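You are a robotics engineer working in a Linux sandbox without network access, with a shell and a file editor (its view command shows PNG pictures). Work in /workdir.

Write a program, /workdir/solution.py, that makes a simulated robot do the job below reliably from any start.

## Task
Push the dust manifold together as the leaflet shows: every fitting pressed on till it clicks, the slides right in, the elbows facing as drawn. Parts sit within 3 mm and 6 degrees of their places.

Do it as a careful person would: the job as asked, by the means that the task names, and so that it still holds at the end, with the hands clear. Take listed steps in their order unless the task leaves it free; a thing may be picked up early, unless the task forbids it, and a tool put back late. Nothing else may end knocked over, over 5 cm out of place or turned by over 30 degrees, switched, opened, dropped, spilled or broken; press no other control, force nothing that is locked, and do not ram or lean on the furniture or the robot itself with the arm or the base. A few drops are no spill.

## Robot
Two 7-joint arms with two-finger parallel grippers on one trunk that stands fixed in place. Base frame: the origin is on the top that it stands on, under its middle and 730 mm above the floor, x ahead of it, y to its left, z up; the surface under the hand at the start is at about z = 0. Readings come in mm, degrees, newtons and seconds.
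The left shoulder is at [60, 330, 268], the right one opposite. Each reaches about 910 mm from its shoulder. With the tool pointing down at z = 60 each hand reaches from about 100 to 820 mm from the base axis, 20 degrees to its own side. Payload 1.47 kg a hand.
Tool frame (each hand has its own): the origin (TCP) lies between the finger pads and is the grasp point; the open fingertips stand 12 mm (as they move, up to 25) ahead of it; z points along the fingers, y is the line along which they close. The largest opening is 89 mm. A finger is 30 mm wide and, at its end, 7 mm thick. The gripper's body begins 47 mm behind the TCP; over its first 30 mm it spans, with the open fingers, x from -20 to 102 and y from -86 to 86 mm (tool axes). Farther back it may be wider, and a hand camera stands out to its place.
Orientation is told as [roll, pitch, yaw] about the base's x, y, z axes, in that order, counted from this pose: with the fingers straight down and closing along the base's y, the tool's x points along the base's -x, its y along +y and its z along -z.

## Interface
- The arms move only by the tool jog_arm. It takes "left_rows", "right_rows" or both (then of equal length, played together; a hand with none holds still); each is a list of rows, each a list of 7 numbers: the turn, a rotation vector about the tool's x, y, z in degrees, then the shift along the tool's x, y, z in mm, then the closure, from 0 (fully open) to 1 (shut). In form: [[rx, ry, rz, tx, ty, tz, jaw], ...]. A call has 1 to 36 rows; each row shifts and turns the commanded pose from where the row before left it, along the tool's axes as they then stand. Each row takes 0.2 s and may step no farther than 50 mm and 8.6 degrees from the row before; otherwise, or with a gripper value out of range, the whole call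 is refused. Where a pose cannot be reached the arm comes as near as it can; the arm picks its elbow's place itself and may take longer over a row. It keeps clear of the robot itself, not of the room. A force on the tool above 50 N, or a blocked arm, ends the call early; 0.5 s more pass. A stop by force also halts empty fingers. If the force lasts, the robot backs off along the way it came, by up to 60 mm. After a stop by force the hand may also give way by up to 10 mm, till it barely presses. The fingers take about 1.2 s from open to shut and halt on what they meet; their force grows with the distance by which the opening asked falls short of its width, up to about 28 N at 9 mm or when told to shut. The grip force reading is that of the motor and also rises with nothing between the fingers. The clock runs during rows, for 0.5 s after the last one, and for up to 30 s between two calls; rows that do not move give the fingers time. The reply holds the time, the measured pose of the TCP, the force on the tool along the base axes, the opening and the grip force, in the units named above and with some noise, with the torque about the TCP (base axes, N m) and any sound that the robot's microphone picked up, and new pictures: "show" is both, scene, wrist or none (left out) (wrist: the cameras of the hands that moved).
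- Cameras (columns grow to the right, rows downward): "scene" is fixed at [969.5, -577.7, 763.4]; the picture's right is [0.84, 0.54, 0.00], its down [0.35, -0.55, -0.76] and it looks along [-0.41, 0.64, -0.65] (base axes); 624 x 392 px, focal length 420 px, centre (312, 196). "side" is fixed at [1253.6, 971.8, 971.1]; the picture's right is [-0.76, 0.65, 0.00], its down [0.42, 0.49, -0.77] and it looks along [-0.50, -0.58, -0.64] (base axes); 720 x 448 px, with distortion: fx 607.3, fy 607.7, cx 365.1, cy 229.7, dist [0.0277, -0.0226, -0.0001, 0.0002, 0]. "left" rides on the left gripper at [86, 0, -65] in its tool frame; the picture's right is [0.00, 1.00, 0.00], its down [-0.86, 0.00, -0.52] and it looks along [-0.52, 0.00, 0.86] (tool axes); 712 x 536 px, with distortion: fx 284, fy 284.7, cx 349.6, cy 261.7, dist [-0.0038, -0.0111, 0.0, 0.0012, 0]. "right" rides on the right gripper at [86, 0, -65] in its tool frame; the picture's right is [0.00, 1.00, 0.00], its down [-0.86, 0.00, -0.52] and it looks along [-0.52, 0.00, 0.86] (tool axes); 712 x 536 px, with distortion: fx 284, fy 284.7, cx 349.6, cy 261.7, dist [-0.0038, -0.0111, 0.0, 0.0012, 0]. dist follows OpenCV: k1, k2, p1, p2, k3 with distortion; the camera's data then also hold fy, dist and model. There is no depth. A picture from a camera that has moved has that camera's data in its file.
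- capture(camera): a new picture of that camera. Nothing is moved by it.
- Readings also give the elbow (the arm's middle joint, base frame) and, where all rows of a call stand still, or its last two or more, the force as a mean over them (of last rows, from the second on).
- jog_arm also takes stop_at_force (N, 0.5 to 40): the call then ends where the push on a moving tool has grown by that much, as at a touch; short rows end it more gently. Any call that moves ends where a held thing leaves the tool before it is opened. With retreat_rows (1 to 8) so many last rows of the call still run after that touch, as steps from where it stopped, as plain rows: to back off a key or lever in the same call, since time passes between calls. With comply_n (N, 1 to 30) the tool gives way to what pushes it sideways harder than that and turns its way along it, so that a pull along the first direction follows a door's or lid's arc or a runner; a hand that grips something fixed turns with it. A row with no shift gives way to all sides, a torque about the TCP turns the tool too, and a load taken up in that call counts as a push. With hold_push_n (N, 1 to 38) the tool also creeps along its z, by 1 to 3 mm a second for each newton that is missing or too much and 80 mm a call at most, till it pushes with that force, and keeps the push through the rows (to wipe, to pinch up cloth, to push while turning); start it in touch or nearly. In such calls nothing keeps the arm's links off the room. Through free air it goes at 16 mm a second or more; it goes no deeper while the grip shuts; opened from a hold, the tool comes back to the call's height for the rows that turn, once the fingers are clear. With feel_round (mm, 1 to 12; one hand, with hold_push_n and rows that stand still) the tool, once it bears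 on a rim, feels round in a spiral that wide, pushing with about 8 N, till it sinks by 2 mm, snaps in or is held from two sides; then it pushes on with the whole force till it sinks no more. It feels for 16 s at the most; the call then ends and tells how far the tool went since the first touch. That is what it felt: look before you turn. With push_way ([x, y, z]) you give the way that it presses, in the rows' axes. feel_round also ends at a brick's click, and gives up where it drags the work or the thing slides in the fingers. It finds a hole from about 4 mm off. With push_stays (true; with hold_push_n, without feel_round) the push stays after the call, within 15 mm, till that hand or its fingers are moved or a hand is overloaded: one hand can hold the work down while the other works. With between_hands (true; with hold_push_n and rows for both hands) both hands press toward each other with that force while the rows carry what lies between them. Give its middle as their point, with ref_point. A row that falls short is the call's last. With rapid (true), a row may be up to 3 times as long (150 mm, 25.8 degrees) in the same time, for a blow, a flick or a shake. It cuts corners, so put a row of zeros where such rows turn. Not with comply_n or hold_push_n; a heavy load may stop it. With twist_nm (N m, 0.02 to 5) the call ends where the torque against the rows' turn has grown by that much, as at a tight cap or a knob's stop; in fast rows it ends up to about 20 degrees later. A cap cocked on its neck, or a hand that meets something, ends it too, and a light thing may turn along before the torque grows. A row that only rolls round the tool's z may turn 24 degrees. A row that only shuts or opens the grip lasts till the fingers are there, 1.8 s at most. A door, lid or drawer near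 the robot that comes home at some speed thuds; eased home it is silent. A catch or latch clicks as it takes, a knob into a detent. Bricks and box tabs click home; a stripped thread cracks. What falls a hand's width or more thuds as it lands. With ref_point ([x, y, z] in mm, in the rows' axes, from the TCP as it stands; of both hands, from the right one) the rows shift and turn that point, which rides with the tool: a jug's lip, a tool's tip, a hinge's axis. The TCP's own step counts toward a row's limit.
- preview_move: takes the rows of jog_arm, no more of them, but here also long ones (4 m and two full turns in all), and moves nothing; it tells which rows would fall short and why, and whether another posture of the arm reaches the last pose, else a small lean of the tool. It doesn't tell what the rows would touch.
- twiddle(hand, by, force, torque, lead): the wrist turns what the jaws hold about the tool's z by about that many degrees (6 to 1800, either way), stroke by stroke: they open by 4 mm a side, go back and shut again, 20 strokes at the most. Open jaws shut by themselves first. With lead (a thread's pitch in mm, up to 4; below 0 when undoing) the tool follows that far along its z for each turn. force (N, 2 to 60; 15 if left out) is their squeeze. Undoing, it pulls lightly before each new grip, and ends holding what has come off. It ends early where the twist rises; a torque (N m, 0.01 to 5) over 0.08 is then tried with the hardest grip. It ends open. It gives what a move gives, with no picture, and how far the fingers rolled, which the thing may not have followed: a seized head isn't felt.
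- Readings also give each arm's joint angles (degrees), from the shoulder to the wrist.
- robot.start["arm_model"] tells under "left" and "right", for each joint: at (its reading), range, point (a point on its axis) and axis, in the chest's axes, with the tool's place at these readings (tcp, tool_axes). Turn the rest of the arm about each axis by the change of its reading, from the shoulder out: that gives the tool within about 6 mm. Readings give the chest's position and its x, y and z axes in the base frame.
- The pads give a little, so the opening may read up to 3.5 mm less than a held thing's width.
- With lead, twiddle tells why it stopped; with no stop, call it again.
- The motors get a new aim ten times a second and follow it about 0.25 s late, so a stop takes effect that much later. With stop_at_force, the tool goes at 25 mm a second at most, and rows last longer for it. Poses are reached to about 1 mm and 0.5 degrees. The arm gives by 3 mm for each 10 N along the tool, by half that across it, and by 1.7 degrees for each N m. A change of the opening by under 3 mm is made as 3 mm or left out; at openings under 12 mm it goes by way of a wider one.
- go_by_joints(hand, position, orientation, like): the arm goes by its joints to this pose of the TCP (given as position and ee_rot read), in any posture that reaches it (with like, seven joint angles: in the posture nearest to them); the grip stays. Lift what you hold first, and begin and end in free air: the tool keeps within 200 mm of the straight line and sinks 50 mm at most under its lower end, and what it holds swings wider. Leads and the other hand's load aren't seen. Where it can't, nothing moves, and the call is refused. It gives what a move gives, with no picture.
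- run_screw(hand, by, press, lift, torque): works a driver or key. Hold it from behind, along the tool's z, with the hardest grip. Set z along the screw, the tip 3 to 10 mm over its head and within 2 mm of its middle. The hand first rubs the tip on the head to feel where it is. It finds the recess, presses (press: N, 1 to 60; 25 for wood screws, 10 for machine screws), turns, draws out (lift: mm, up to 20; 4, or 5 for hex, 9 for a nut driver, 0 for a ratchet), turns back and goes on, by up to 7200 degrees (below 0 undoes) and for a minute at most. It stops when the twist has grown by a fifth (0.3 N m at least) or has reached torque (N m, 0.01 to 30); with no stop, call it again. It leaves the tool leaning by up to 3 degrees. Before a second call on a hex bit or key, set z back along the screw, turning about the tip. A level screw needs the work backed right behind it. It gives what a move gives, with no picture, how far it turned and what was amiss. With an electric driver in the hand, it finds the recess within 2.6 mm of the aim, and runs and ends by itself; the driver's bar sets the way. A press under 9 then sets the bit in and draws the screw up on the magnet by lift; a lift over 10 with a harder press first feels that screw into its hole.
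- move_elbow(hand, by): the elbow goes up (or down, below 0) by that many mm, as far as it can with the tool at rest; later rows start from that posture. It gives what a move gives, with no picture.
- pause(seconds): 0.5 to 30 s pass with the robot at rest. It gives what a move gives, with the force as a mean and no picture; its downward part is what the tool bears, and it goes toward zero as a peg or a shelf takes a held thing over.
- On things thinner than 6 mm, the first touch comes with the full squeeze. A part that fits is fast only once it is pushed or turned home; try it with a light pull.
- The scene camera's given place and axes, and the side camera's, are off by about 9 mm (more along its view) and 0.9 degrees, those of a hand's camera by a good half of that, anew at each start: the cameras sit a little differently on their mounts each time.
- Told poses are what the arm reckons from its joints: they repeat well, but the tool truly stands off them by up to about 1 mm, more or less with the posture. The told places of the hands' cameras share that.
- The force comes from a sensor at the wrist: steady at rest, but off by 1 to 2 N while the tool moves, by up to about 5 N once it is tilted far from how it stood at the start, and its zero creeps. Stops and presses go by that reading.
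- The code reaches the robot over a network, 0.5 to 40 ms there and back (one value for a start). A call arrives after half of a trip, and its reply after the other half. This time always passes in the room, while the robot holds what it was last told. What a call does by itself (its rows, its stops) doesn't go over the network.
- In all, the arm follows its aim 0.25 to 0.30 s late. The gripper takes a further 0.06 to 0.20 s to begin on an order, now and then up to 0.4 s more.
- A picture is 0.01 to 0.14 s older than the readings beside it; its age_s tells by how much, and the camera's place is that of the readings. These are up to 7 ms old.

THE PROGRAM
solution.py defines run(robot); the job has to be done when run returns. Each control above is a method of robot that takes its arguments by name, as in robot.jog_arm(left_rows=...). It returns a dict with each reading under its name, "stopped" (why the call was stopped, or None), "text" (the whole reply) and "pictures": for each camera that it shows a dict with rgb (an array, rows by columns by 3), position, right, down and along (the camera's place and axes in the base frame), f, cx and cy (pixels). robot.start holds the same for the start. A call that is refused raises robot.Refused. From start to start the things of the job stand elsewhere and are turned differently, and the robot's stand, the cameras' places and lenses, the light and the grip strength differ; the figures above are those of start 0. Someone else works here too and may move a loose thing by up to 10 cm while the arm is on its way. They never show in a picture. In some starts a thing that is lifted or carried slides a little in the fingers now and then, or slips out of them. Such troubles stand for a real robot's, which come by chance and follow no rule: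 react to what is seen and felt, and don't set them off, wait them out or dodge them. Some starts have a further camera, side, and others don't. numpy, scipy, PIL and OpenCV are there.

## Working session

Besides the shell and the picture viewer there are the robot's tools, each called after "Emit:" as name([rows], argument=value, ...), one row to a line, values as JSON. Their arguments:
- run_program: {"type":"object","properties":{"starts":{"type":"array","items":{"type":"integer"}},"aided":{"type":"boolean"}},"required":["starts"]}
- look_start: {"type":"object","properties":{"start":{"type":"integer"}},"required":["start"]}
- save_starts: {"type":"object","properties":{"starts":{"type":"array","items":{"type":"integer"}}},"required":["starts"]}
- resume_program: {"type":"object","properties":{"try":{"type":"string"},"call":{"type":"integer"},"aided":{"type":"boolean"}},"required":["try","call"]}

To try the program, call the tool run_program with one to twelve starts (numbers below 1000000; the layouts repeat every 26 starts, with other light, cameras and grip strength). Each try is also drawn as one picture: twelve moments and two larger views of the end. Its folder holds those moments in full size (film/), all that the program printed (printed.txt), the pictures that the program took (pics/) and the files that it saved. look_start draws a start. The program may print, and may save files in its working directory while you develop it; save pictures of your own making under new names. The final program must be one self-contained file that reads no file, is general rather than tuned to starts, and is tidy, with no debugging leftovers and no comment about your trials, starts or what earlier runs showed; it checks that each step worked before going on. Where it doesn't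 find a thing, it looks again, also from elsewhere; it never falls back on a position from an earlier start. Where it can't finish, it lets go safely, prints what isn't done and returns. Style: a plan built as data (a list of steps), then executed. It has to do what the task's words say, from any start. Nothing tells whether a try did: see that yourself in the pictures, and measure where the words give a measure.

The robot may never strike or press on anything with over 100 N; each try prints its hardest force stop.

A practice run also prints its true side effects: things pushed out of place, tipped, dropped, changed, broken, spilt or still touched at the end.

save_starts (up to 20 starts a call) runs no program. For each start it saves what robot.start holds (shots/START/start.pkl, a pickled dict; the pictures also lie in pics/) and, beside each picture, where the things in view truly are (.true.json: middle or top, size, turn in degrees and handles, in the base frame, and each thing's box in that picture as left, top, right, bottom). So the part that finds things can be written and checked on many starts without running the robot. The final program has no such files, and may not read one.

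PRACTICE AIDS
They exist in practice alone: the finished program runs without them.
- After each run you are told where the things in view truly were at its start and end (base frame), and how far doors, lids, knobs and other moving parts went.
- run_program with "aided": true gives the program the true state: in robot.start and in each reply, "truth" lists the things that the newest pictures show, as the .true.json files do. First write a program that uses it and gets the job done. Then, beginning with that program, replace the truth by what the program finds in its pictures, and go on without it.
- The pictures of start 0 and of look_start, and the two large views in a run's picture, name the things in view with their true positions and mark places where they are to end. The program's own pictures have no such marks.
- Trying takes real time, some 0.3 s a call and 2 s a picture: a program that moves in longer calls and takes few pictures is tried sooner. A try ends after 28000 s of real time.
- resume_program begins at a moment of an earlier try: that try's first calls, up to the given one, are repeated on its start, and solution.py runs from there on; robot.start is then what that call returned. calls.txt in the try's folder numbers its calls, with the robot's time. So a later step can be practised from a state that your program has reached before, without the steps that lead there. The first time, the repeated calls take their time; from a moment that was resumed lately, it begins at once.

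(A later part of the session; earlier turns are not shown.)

View /workdir/v/a.png

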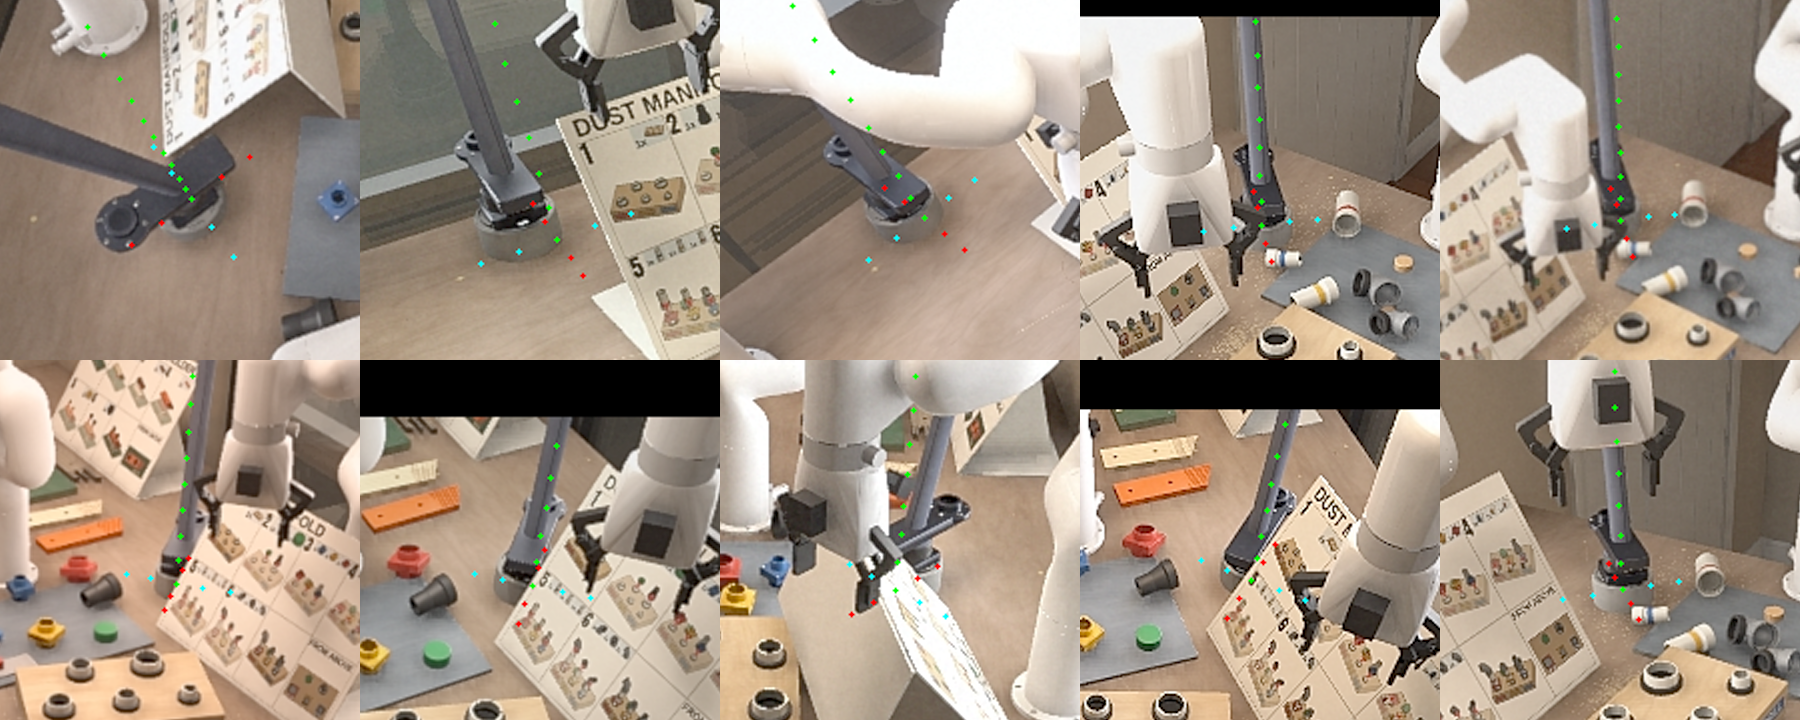

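View /workdir/v/b.png

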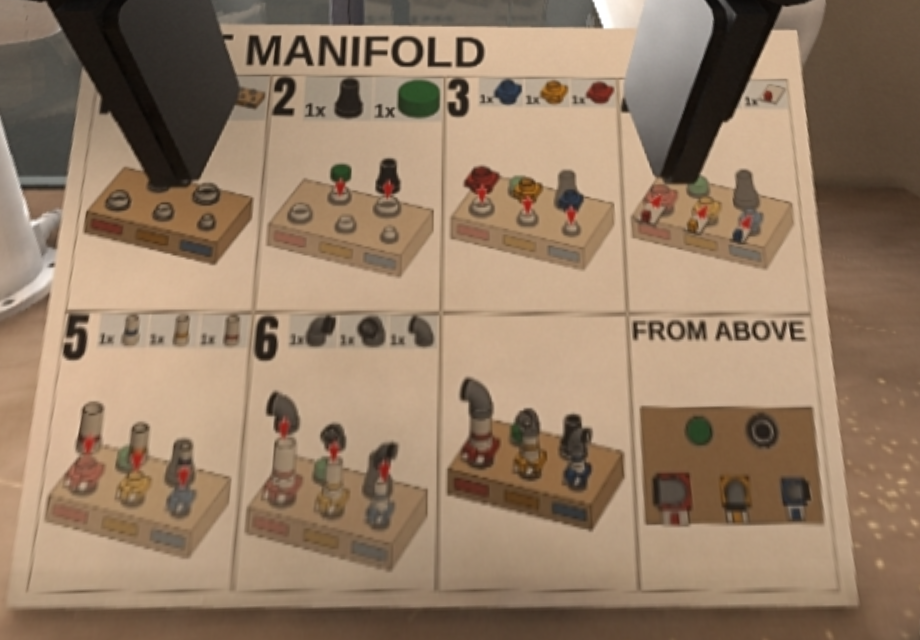

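```bash
cd /workdir; ls; wc -l src/*.py *.py
```

```text
Ml.pkl
Mr.pkl
all.txt
base.py
devfit.py
e1.py
e2.py
e3.py
e4.py
m1.py
m2.py
m3.py
pics
runs
shots
solution.py
src
start0
tools.py
v
  103 src/a_geometry.py
  157 src/b_shapes.py
   62 base.py
   53 devfit.py
   15 e1.py
   20 e2.py
   37 e3.py
   51 e4.py
   18 m1.py
   36 m2.py
   37 m3.py
  113 solution.py
   22 tools.py
  724 total
```

```bash
cd /workdir; cat src/a_geometry.py src/b_shapes.py
```

```text
"""Assembles the dust manifold.

Lengths are in mm and angles in degrees; a pose is a 4 x 4 matrix. Every part has its origin in the
middle of its underside and z up as it sits in the finished manifold. The chamber's front, with the
labels, is its -y side.
"""
from dataclasses import dataclass, field
from itertools import product

import cv2
import numpy as np
from scipy.spatial import cKDTree
from scipy.spatial.transform import Rotation

X, Y, Z = np.eye(3)


# ---------------------------------------------------------------- poses

def unit(v):
    v = np.asarray(v, float)
    return v / np.maximum(np.linalg.norm(v, axis=-1, keepdims=True), 1e-9)


def turn(rotvec):
    return Rotation.from_rotvec(rotvec, degrees=True).as_matrix()


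def rotvec_of(rotation):
    return Rotation.from_matrix(rotation).as_rotvec(degrees=True)


def pose(place=(0, 0, 0), rotation=np.eye(3)):
    """One pose, or a stack of them from stacks of places and rotations."""
    place, rotation = np.asarray(place, float), np.asarray(rotation, float)
    out = np.zeros(np.broadcast_shapes(place.shape[:-1], rotation.shape[:-2]) + (4, 4))
    out[..., :3, :3], out[..., :3, 3], out[..., 3, 3] = rotation, place, 1
    return out


def inverse(frame):
    back = np.swapaxes(frame[..., :3, :3], -1, -2)
    return pose(-(back @ frame[..., :3, 3:])[..., 0], back)


def carry(frame, points):
    """Points given in a frame (or in each of a stack of frames), as seen from outside it."""
    points = np.asarray(points, float)
    if points.ndim == 1:
        return frame[..., :3, :3] @ points + frame[..., :3, 3]
    return points @ np.swapaxes(frame[..., :3, :3], -1, -2) + frame[..., None, :3, 3]


def shifted(frame, by):
    return pose(by) @ frame


def turned_about(point, rotvec):
    rotation = turn(rotvec)
    return pose(point - rotation @ point, rotation)


def swing(source, target):
    """The shortest rotation that takes one direction to another."""
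    axis = np.cross(source, target)
    angle = np.degrees(np.arctan2(np.linalg.norm(axis), np.dot(source, target)))
    return turn(unit(axis + 1e-7 * np.cross(source, [.3, .8, .5])) * angle)


def angle_between(a, b):
    return np.degrees(np.arccos(np.clip(np.sum(unit(a) * unit(b), axis=-1), -1, 1)))


def level(azimuth):
    """The level direction at an azimuth."""
    azimuth = np.radians(azimuth)
    return np.stack([np.cos(azimuth), np.sin(azimuth), 0 * azimuth], -1)


def azimuth_of(v):
    return np.degrees(np.arctan2(v[..., 1], v[..., 0]))


def spread(count):
    """Directions spread evenly over the sphere."""
    z = 1 - (2 * np.arange(count) + 1) / count
    return level(137.508 * np.arange(count)) * np.sqrt(1 - z * z)[:, None] + z[:, None] * Z


def between(start, end, spacing):
    """Points evenly spaced between two points, without these."""
    start, end = np.asarray(start, float), np.asarray(end, float)
    count = max(1, int(np.linalg.norm(end - start) / spacing + .47))
    return start + (end - start) * ((np.arange(count) + .5) / count)[:, None]


def box_distance(points, low, high):
    """Signed distance from points to a box."""
    over = np.maximum(np.subtract(low, points), np.subtract(points, high))
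    outside = np.maximum(over, 0)
    deepest = np.maximum(np.maximum(over[..., 0], over[..., 1]), over[..., 2])
    return np.sqrt(np.einsum("...i,...i", outside, outside)) + np.minimum(deepest, 0)


# ---------------------------------------------------------------- shapes

SPACING = 3.0


class Tube:
    """A wall drawn as (radius, height, paint) corners and turned about z.

    With bend = (height, radius) the axis curves through a quarter turn toward +x from that height on.
    A corner's paint is that of the side which starts at it.
    """
    CELL, BORDER = .125, 4

    def __init__(self, wall, place=(0, 0, 0), bend=None):
        self.place, self.bend = np.asarray(place, float), bend
        corners = np.array([corner[:2] for corner in wall], float)
        self.low = corners[:, 1].min() - self.BORDER
        size = (corners.max(0) + self.BORDER - [0, self.low]) / self.CELL
        filled = np.zeros(size[::-1].astype(int), np.uint8)
        cv2.fillPoly(filled, [np.round((corners - [0, self.low]) / self.CELL).astype(np.int32)], 1)
        self.depth = cv2.distanceTransform(filled, cv2.DIST_L2, 5) * self.CELL
        self.creases, self.skin, self.bands = [], [], []
        for (*corner, paint), after, before in zip(wall, np.roll(corners, -1, 0), wall[-1:] + wall[:-1]):
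            if corner[0] > 0 and (paint or before[2]):
                points, out, axis = self.ring(*corner)
                self.creases.append((points, np.cross(axis, out)))
            dr, ds = unit(after - corner)
            for radius, height in between(corner, after, SPACING) if paint else []:
                points, out, axis = self.ring(radius, height)
                self.skin.append((points, ds * out - dr * axis, paint))
                if ds > .5:
                    self.bands.append([*self.axis_at(height)[0], *axis, radius, -dr / ds])

    def axis_at(self, height):
        if self.bend is None or height <= self.bend[0]:
            return self.place + height * Z, Z
        start, radius = self.bend
        angle = min((height - start) / radius, np.pi / 2)
        axis = np.sin(angle) * X + np.cos(angle) * Z
        centre = radius * (1 - np.cos(angle)) * X + (start + radius * np.sin(angle)) * Z
        return self.place + centre + (height - start - radius * angle) * axis, axis

    def ring(self, radius, height):
        centre, axis = self.axis_at(height)
        count = max(3, int(2 * np.pi * radius / SPACING))
        flat = level((np.arange(count) + height % 1) * 360 / count)
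        out = flat[:, :1] * np.cross(Y, axis) + flat[:, 1:2] * Y
        return centre + radius * out, out, axis

    def inside(self, points, by):
        x, y, z = np.moveaxis(points - self.place.astype(points.dtype), -1, 0)
        if self.bend is not None:
            start, radius = self.bend
            angle = np.clip(np.arctan2(z - start + x - radius, z - start - x + radius) + np.pi / 4, 0, np.pi / 2)
            cos, sin = np.cos(angle), np.sin(angle)
            x, z = ((x - radius) * cos - (z - start) * sin + radius,
                    (x - radius) * sin + (z - start) * cos + start + radius * angle)
        rows, columns = self.depth.shape
        row = np.clip((z - self.low) / self.CELL + .5, 0, rows - 1).astype(np.int32)
        column = np.minimum(np.sqrt(x * x + y * y) / self.CELL + .5, columns - 1).astype(np.int32)
        return self.depth[row, column] > by


class Block:
    """A box, perhaps with a bore along z."""

    def __init__(self, low, high, paint, bore=0.0, outline=None):
        self.low, self.high, self.bore = np.array(low, float), np.array(high, float), bore
        self.creases, self.skin, self.bands = [], [], []
        ends = np.stack([self.low, self.high])
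        for axis in range(3):
            across = [(axis + 1) % 3, (axis + 2) % 3]
            for sides in product((0, 1), repeat=2) if outline is None else []:
                line = ends.copy()
                line[:, across] = ends[sides, across]
                self.add_crease(*line)
            u, v = (between([self.low[i]], [self.high[i]], SPACING)[:, 0] for i in across)
            for side in (0, 1):
                points = np.full((len(u) * len(v), 3), ends[side, axis])
                points[:, across] = list(product(u, v))
                points = points[np.hypot(points[:, 0], points[:, 1]) >= bore]
                self.skin.append((points, np.tile(np.eye(3)[axis] * (2 * side - 1), (len(points), 1)), paint))
        for start, end in zip(outline, outline[1:] + outline[:1]) if outline else []:
            self.add_crease(start, end)

    def add_crease(self, start, end):
        points = between(start, end, SPACING)
        self.creases.append((points, np.tile(unit(np.subtract(end, start)), (len(points), 1))))

    def inside(self, points, by):
        hit = points[..., 0] ** 2 + points[..., 1] ** 2 > (self.bore + by) ** 2 if self.bore else True
        for i in range(3):
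            hit = hit & (points[..., i] > self.low[i] + by) & (points[..., i] < self.high[i] - by)
        return hit


class Shape:
    """Solid pieces joined into one thing, with the edges and the painted skin that a camera can see."""

    def __init__(self, *pieces):
        self.pieces = pieces
        creases = [crease for piece in pieces for crease in piece.creases]
        skin = [patch for piece in pieces for patch in piece.skin]
        self.creases, self.tangents = (np.vstack([crease[i] for crease in creases]) for i in (0, 1))
        self.bands = np.array([band for piece in pieces for band in piece.bands]).reshape(-1, 8)
        points, normals = (np.vstack([patch[i] for patch in skin]) for i in (0, 1))
        paints = np.concatenate([[patch[2]] * len(patch[0]) for patch in skin])
        bare = ~self.inside(points + .8 * normals, .2)
        self.points, self.normals, self.paints = points[bare], normals[bare], paints[bare]
        self.low, self.high = self.creases.min(0), self.creases.max(0)
        self.low, self.high = np.minimum(self.low, points.min(0)), np.maximum(self.high, points.max(0))
        self.middle = (self.low + self.high) / 2
        self.radius = np.linalg.norm(self.points - self.middle, axis=1).max()

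    def inside(self, points, by=.3):
        return np.any([piece.inside(points, by) for piece in self.pieces], axis=0)

    def hides(self, points, eye):
        """Whether the shape lies between each of the points and the eye."""
        rays = unit(eye - points)
        spans = (np.stack([self.low, self.high])[:, None] - points) / np.where(abs(rays) < 1e-9, 1e-9, rays)
        near, far = np.maximum(spans.min(0).max(1), 0), spans.max(0).min(1)
        hidden, cross = np.zeros(len(points), bool), far > near
        if cross.any():
            steps = (np.arange(48) + .5) / 48
            depth = near[cross, None] + (far - near)[cross, None] * (.3 * steps + .7 * steps ** 2)
            samples = points[cross, None] + depth[..., None] * rays[cross, None]
            hidden[cross] = self.inside(samples.astype(np.float32)).any(1)
        return hidden

    def all_edges(self, eye):
        """Creases and outlines as points and tangents, and which of them exist for this eye."""
        centre, axis, radius, slope = np.split(self.bands, [3, 6, 7], axis=1)
        height = np.sum((eye - centre) * axis, axis=1, keepdims=True)
        toward = eye - centre - height * axis
        cos = (radius - slope * height) / np.maximum(np.linalg.norm(toward, axis=1, keepdims=True), 1e-6)
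        real = abs(cos[:, 0]) < .97
        cos = np.clip(cos, -1, 1)
        outs = [cos * unit(toward) + sign * np.sqrt(1 - cos ** 2) * np.cross(axis, unit(toward)) for sign in (1, -1)]
        return (np.vstack([self.creases] + [centre + radius * out for out in outs]),
                np.vstack([self.tangents] + [unit(axis - slope * out) for out in outs]),
                np.concatenate([np.ones(len(self.creases), bool), real, real]))

    def edges(self, eye):
        points, tangents, real = self.all_edges(eye)
        seen = real & ~self.hides(points, eye) & (abs(np.sum(unit(eye - points) * tangents, axis=1)) < .96)
        return points[seen], tangents[seen]

    def skin(self, eye, count):
        """About so many points of the skin, spread evenly over the picture, and their paints."""
        facing = np.sum(unit(eye - self.points) * self.normals, axis=1)
        area = np.cumsum(np.where(facing > .3, facing, 0))
        picked = np.searchsorted(area, area[-1] * (np.arange(count) + .5) / count)
        picked = picked[~self.hides(self.points[picked] + .3 * self.normals[picked], eye)]
        return self.points[picked], self.paints[picked]
```

```bash
cd /workdir; cat tools.py base.py devfit.py
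```

```text
import pickle, json, numpy as np, cv2
def load(s): return pickle.load(open(f'/workdir/shots/{s}/start.pkl','rb'))
def truth(s):
    d={}
    import glob
    for f in glob.glob(f'/workdir/shots/{s}/pics/*.true.json'):
        for t in json.load(open(f))['things']: d[t['name']]=t
    return d
def save(fn,rgb): cv2.imwrite(fn,rgb[...,::-1])
def proj(c,P):
    P=np.asarray(P,float)-c['position']; x=P@c['right']/(P@c['along']); y=P@c['down']/(P@c['along'])
    k=c.get('dist',[0]*5); r=x*x+y*y; g=1+k[0]*r+k[1]*r*r
    return np.stack([c['cx']+c['f']*(x*g+2*k[2]*x*y+k[3]*(r+2*x*x)),c['cy']+c.get('fy',c['f'])*(y*g+k[2]*(r+2*y*y)+2*k[3]*x*y)],-1)
def crop(c,P,half,size,gamma=1,img=None):
    u=proj(c,P); k=size/(2*half)
    M=np.array([[k,0,size/2-k*u[0]],[0,k,size/2-k*u[1]]])
    im=cv2.warpAffine(c['rgb'] if img is None else img,M,(size,size),flags=cv2.INTER_CUBIC)
    return (255*(im/255.)**gamma).astype(np.uint8)
def grid(ims,n):
    ims=list(ims)
    while len(ims)%n: ims.append(ims[0]*0)
    return np.vstack([np.hstack(ims[i:i+n]) for i in range(0,len(ims),n)])
import numpy as np, cv2, pickle, time
from scipy.spatial.transform import Rotation as Rot
import builtins
_f=open("log.txt","w") if __name__!="__main__" else None
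def print(*a): builtins.print(*a,file=_f,flush=True)
R0=np.diag([-1.,1.,-1.])
def rot_of(rpy): return Rot.from_euler('xyz',rpy,degrees=True).as_matrix()@R0
def rpy_of(R): return Rot.from_matrix(R@R0).as_euler('xyz',degrees=True)
def unit(v): v=np.asarray(v,float); return v/np.linalg.norm(v)
def rv(v): return Rot.from_rotvec(v,degrees=True).as_matrix()
CAM_P=np.array([86.,0,-65]); CAM_R=np.array([[0,1,0],[-.8549,0,-.5189],[-.5189,0,.8549]]).T
class B:
    def __init__(s,robot):
        s.r=robot; s.last=robot.start; s.jaw={'left':0,'right':0}; s.log=[]
    def pose(s,h): return np.array(s.last[h+'_position']),rot_of(s.last[h+'_ee_rot'])
    def rows(s,h,p,R,step=40,ang=8):
        p0,Ra=s.pose(h); w=Rot.from_matrix(Ra.T@R).as_rotvec(degrees=True)
        n=max(1,int(np.ceil(max(np.linalg.norm(p-p0)/step,np.linalg.norm(w)/ang))))
        out=[]
        for i in range(n):
            out.append([*(w/n),*(Ra.T@(p-p0)/n),s.jaw[h]]); Ra=Ra@rv(w/n)
        return out
    def jog(s,h,rows,**k):
        for i in range(0,len(rows),36):
            s.last=s.r.jog_arm(**{h+'_rows':[[float(x) for x in r] for r in rows[i:i+36]]},**k)
            if s.last['stopped']: print('STOP',s.last['stopped']); break
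        return s.last
    def move(s,h,p,R,step=40,ang=8,**k):
        p=np.array(p,float); s.jog(h,s.rows(h,p,R,step,ang),**k)
        p1,R1=s.pose(h); print('move',h,p.round(1),'err',(p1-p).round(2),Rot.from_matrix(R1@R.T).as_rotvec(degrees=True).round(2),'t',s.last['t'],'F',s.last[h+'_wrist_force'],'q',s.last[h+'_joint angles'])
    def snap(s,c,tag=''):
        r=s.r.capture(camera=c); s.log.append((tag,c,r)); return r
    def look(s,h,target,direction,dist,right):
        a=unit(direction); r=unit(np.array(right)-a*np.dot(right,a)); C=np.c_[r,np.cross(a,r),a]
        R=C@CAM_R.T; p=np.array(target)-a*dist-R@CAM_P
        return p,R
    def dump(s): pickle.dump(s.log,open('log.pkl','wb'))
class Kin:
    def __init__(s,m,chest):
        s.at=np.array(m['at']); s.rng=np.array(m['range']); s.P=np.array(m['point'])+chest
        s.A=np.array(m['axis']); s.A/=np.linalg.norm(s.A,axis=1)[:,None]
        s.tcp=np.array(m['tcp'])+chest; s.Rt=Rot.from_matrix(np.array(m['tool_axes']).T).as_matrix()
    def fk(s,q):
        q=np.atleast_2d(q); n=len(q); R=np.tile(np.eye(3),(n,1,1)); t=np.zeros((n,3)); P=[];A=[]
        for i in range(7):
            P.append(R@s.P[i]+t); A.append(R@s.A[i])
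            R=R@Rot.from_rotvec(np.radians(q[:,i]-s.at[i])[:,None]*s.A[i]).as_matrix(); t=P[-1]-R@s.P[i]
        return R@s.tcp+t,R@s.Rt,np.stack(P,1),np.stack(A,1)
    def ik(s,p,R,q,it=40):
        q=np.array(np.atleast_2d(q),float)
        for _ in range(it):
            t,Q,P,A=s.fk(q); e=np.c_[(p-t)/300,Rot.from_matrix(R@Q.transpose(0,2,1)).as_rotvec()]
            J=np.concatenate([np.cross(A,t[:,None]-P)/300,A],2)
            d=np.degrees((J@np.linalg.solve(J.transpose(0,2,1)@J+1e-3*np.eye(6),e[...,None]))[...,0])
            d/=np.maximum(1,abs(d).max(1)/20)[:,None]; q=np.clip(q+d,s.rng[:,0]+3,s.rng[:,1]-3)
        return q,np.linalg.norm(e,axis=1)*300
def turnto(b,h,p,yaw,tilt=0):
    p0,R=b.pose(h); y0=b.yaw[h]
    n=max(1,int(np.ceil(abs(yaw-y0)/90)))
    for i in range(1,n+1):
        b.move(h,p0+(np.array(p)-p0)*i/n,rot_of([0,tilt,y0+(yaw-y0)*i/n]))
    b.yaw[h]=yaw
from tools import *
exec(open('/workdir/src/a_geometry.py').read()); exec(open('/workdir/src/b_shapes.py').read())
from scipy.optimize import least_squares
class V:
    def __init__(s,c):
        s.c=c; s.told=pose(c['position'],Rotation.from_matrix(np.c_[c['right'],c['down'],c['along']]).as_matrix())
        s.img=cv2.GaussianBlur(np.sqrt(c['rgb'].astype(np.float32)/255),(0,0),.7)
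    def pr(s,P,M):
        T=s.told@M; c=dict(s.c); c['position']=T[:3,3]; c['right'],c['down'],c['along']=T[:3,:3].T
        return proj(c,P)
    def find(s,u,n,sig):
        o=np.arange(-np.ceil(2.5*sig+1),np.ceil(2.5*sig+1)+.1,.5)
        S=(u[:,None]+o[None,:,None]*n[:,None]).astype(np.float32)
        p=cv2.remap(s.img,S[...,0],S[...,1],cv2.INTER_LINEAR)
        g=np.linalg.norm(p[:,2:]-p[:,:-2],axis=2); o=o[2:-2]
        a,b,c=g[:,:-2],g[:,1:-1],g[:,2:]
        sc=np.where((b>=a)&(b>c),b*b/(b*b+.025**2)*np.exp(-.5*(o/sig)**2),0); i=sc.argmax(1); k=np.arange(len(i))
        a,b,c=a[k,i],b[k,i],c[k,i]
        return o[i]+.25*(a-c)/np.minimum(a-2*b+c,-1e-9),sc[k,i]*((u[:,1]<s.ymax)|(abs(u[:,0]-350)<100))*(u[:,1]>5)*(u[:,1]<480)*(u[:,0]>5)*(u[:,0]<707)
    ymax=315
def six(x): return pose(x[:3],turn(x[3:6]))
def fit(make,par,free,T,views,M,cal=False,sigs=(6,4,3,2,1.5,1,1,.8),movable=True):
    par=dict(par)
    for sig in sigs:
        sh=make(**par); FD=[make(**{**par,k:par[k]+1e-4}) for k in free]; Js=[];rs=[];ws=[]
        for v in views:
            eye=carry(inverse(T),(v.told@M)[:3,3]); P,Tg,real=sh.all_edges(eye)
            ok=real&~sh.hides(P,eye)&(abs(np.sum(unit(eye-P)*Tg,1))<.96)&(carry(inverse(v.told@M)@T,P)[:,2]>30)
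            if not ok.any(): continue
            u=v.pr(carry(T,P[ok]),M); t=unit(v.pr(carry(T,P[ok]+.1*Tg[ok]),M)-u); n=t[:,::-1]*[1,-1]
            d,w=v.find(u,n,sig); J=[]
            for i in range(6): J.append(v.pr(carry(T@six(np.eye(6)[i]*1e-4*np.array(movable)),P[ok]),M))
            for i in range(6): J.append(v.pr(carry(T,P[ok]),M@six(np.eye(6)[i]*1e-4*cal)))
            for f in FD:
                Q=f.all_edges(eye)[0]; J.append(v.pr(carry(T,Q[ok]),M) if len(Q)==len(P) else u)
            J=np.sum((np.array(J)-u)*n,2).T/1e-4; J[abs(J)>100]=0
            Js.append(J); rs.append(d); ws.append(w)
        J,r,w=np.vstack(Js),np.concatenate(rs),np.concatenate(ws); x=np.zeros(J.shape[1])
        for _ in range(6):
            W=w/(1+((r-J@x)/(.5*sig))**2)**2
            x=np.linalg.solve(J.T@(J*W[:,None])+np.diag([.3]*12+[30 if sig>2.5 else 1]*len(free)),J.T@(W*r))
        T=T@six(x[:6]); M=M@six(x[6:12])
        for k,dx in zip(free,x[12:]): par[k]+=dx
    print('n',len(r),'w %.2f'%w.mean(),'rms %.2f'%np.sqrt((W*(r-J@x)**2).sum()/W.sum()),{k:round(float(par[k]),2) for k in free},'T',T[:3,3].round(2),rotvec_of(T[:3,:3]).round(2),*(['M',M[:3,3].round(2),rotvec_of(M[:3,:3]).round(2)] if cal else []))
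    return par,T,M
def overlay(sh,T,v,M,half,size,gamma=.7,at=None):
    c0=v.pr(carry(T,sh.middle if at is None else at),M); k=size/(2*half)
    im=cv2.warpAffine(v.c['rgb'],np.array([[k,0,size/2-k*c0[0]],[0,k,size/2-k*c0[1]]]),(size,size),flags=cv2.INTER_CUBIC)
    im=(255*(im/255.)**gamma).astype(np.uint8)
    P,_=sh.edges(carry(inverse(T),(v.told@M)[:3,3]))
    for u in (v.pr(carry(T,P),M)-c0)*k+size/2:
        if abs(u).max()<5000: cv2.circle(im,tuple(np.round(u).astype(int).tolist()),1,(0,255,0),-1)
    return im
```

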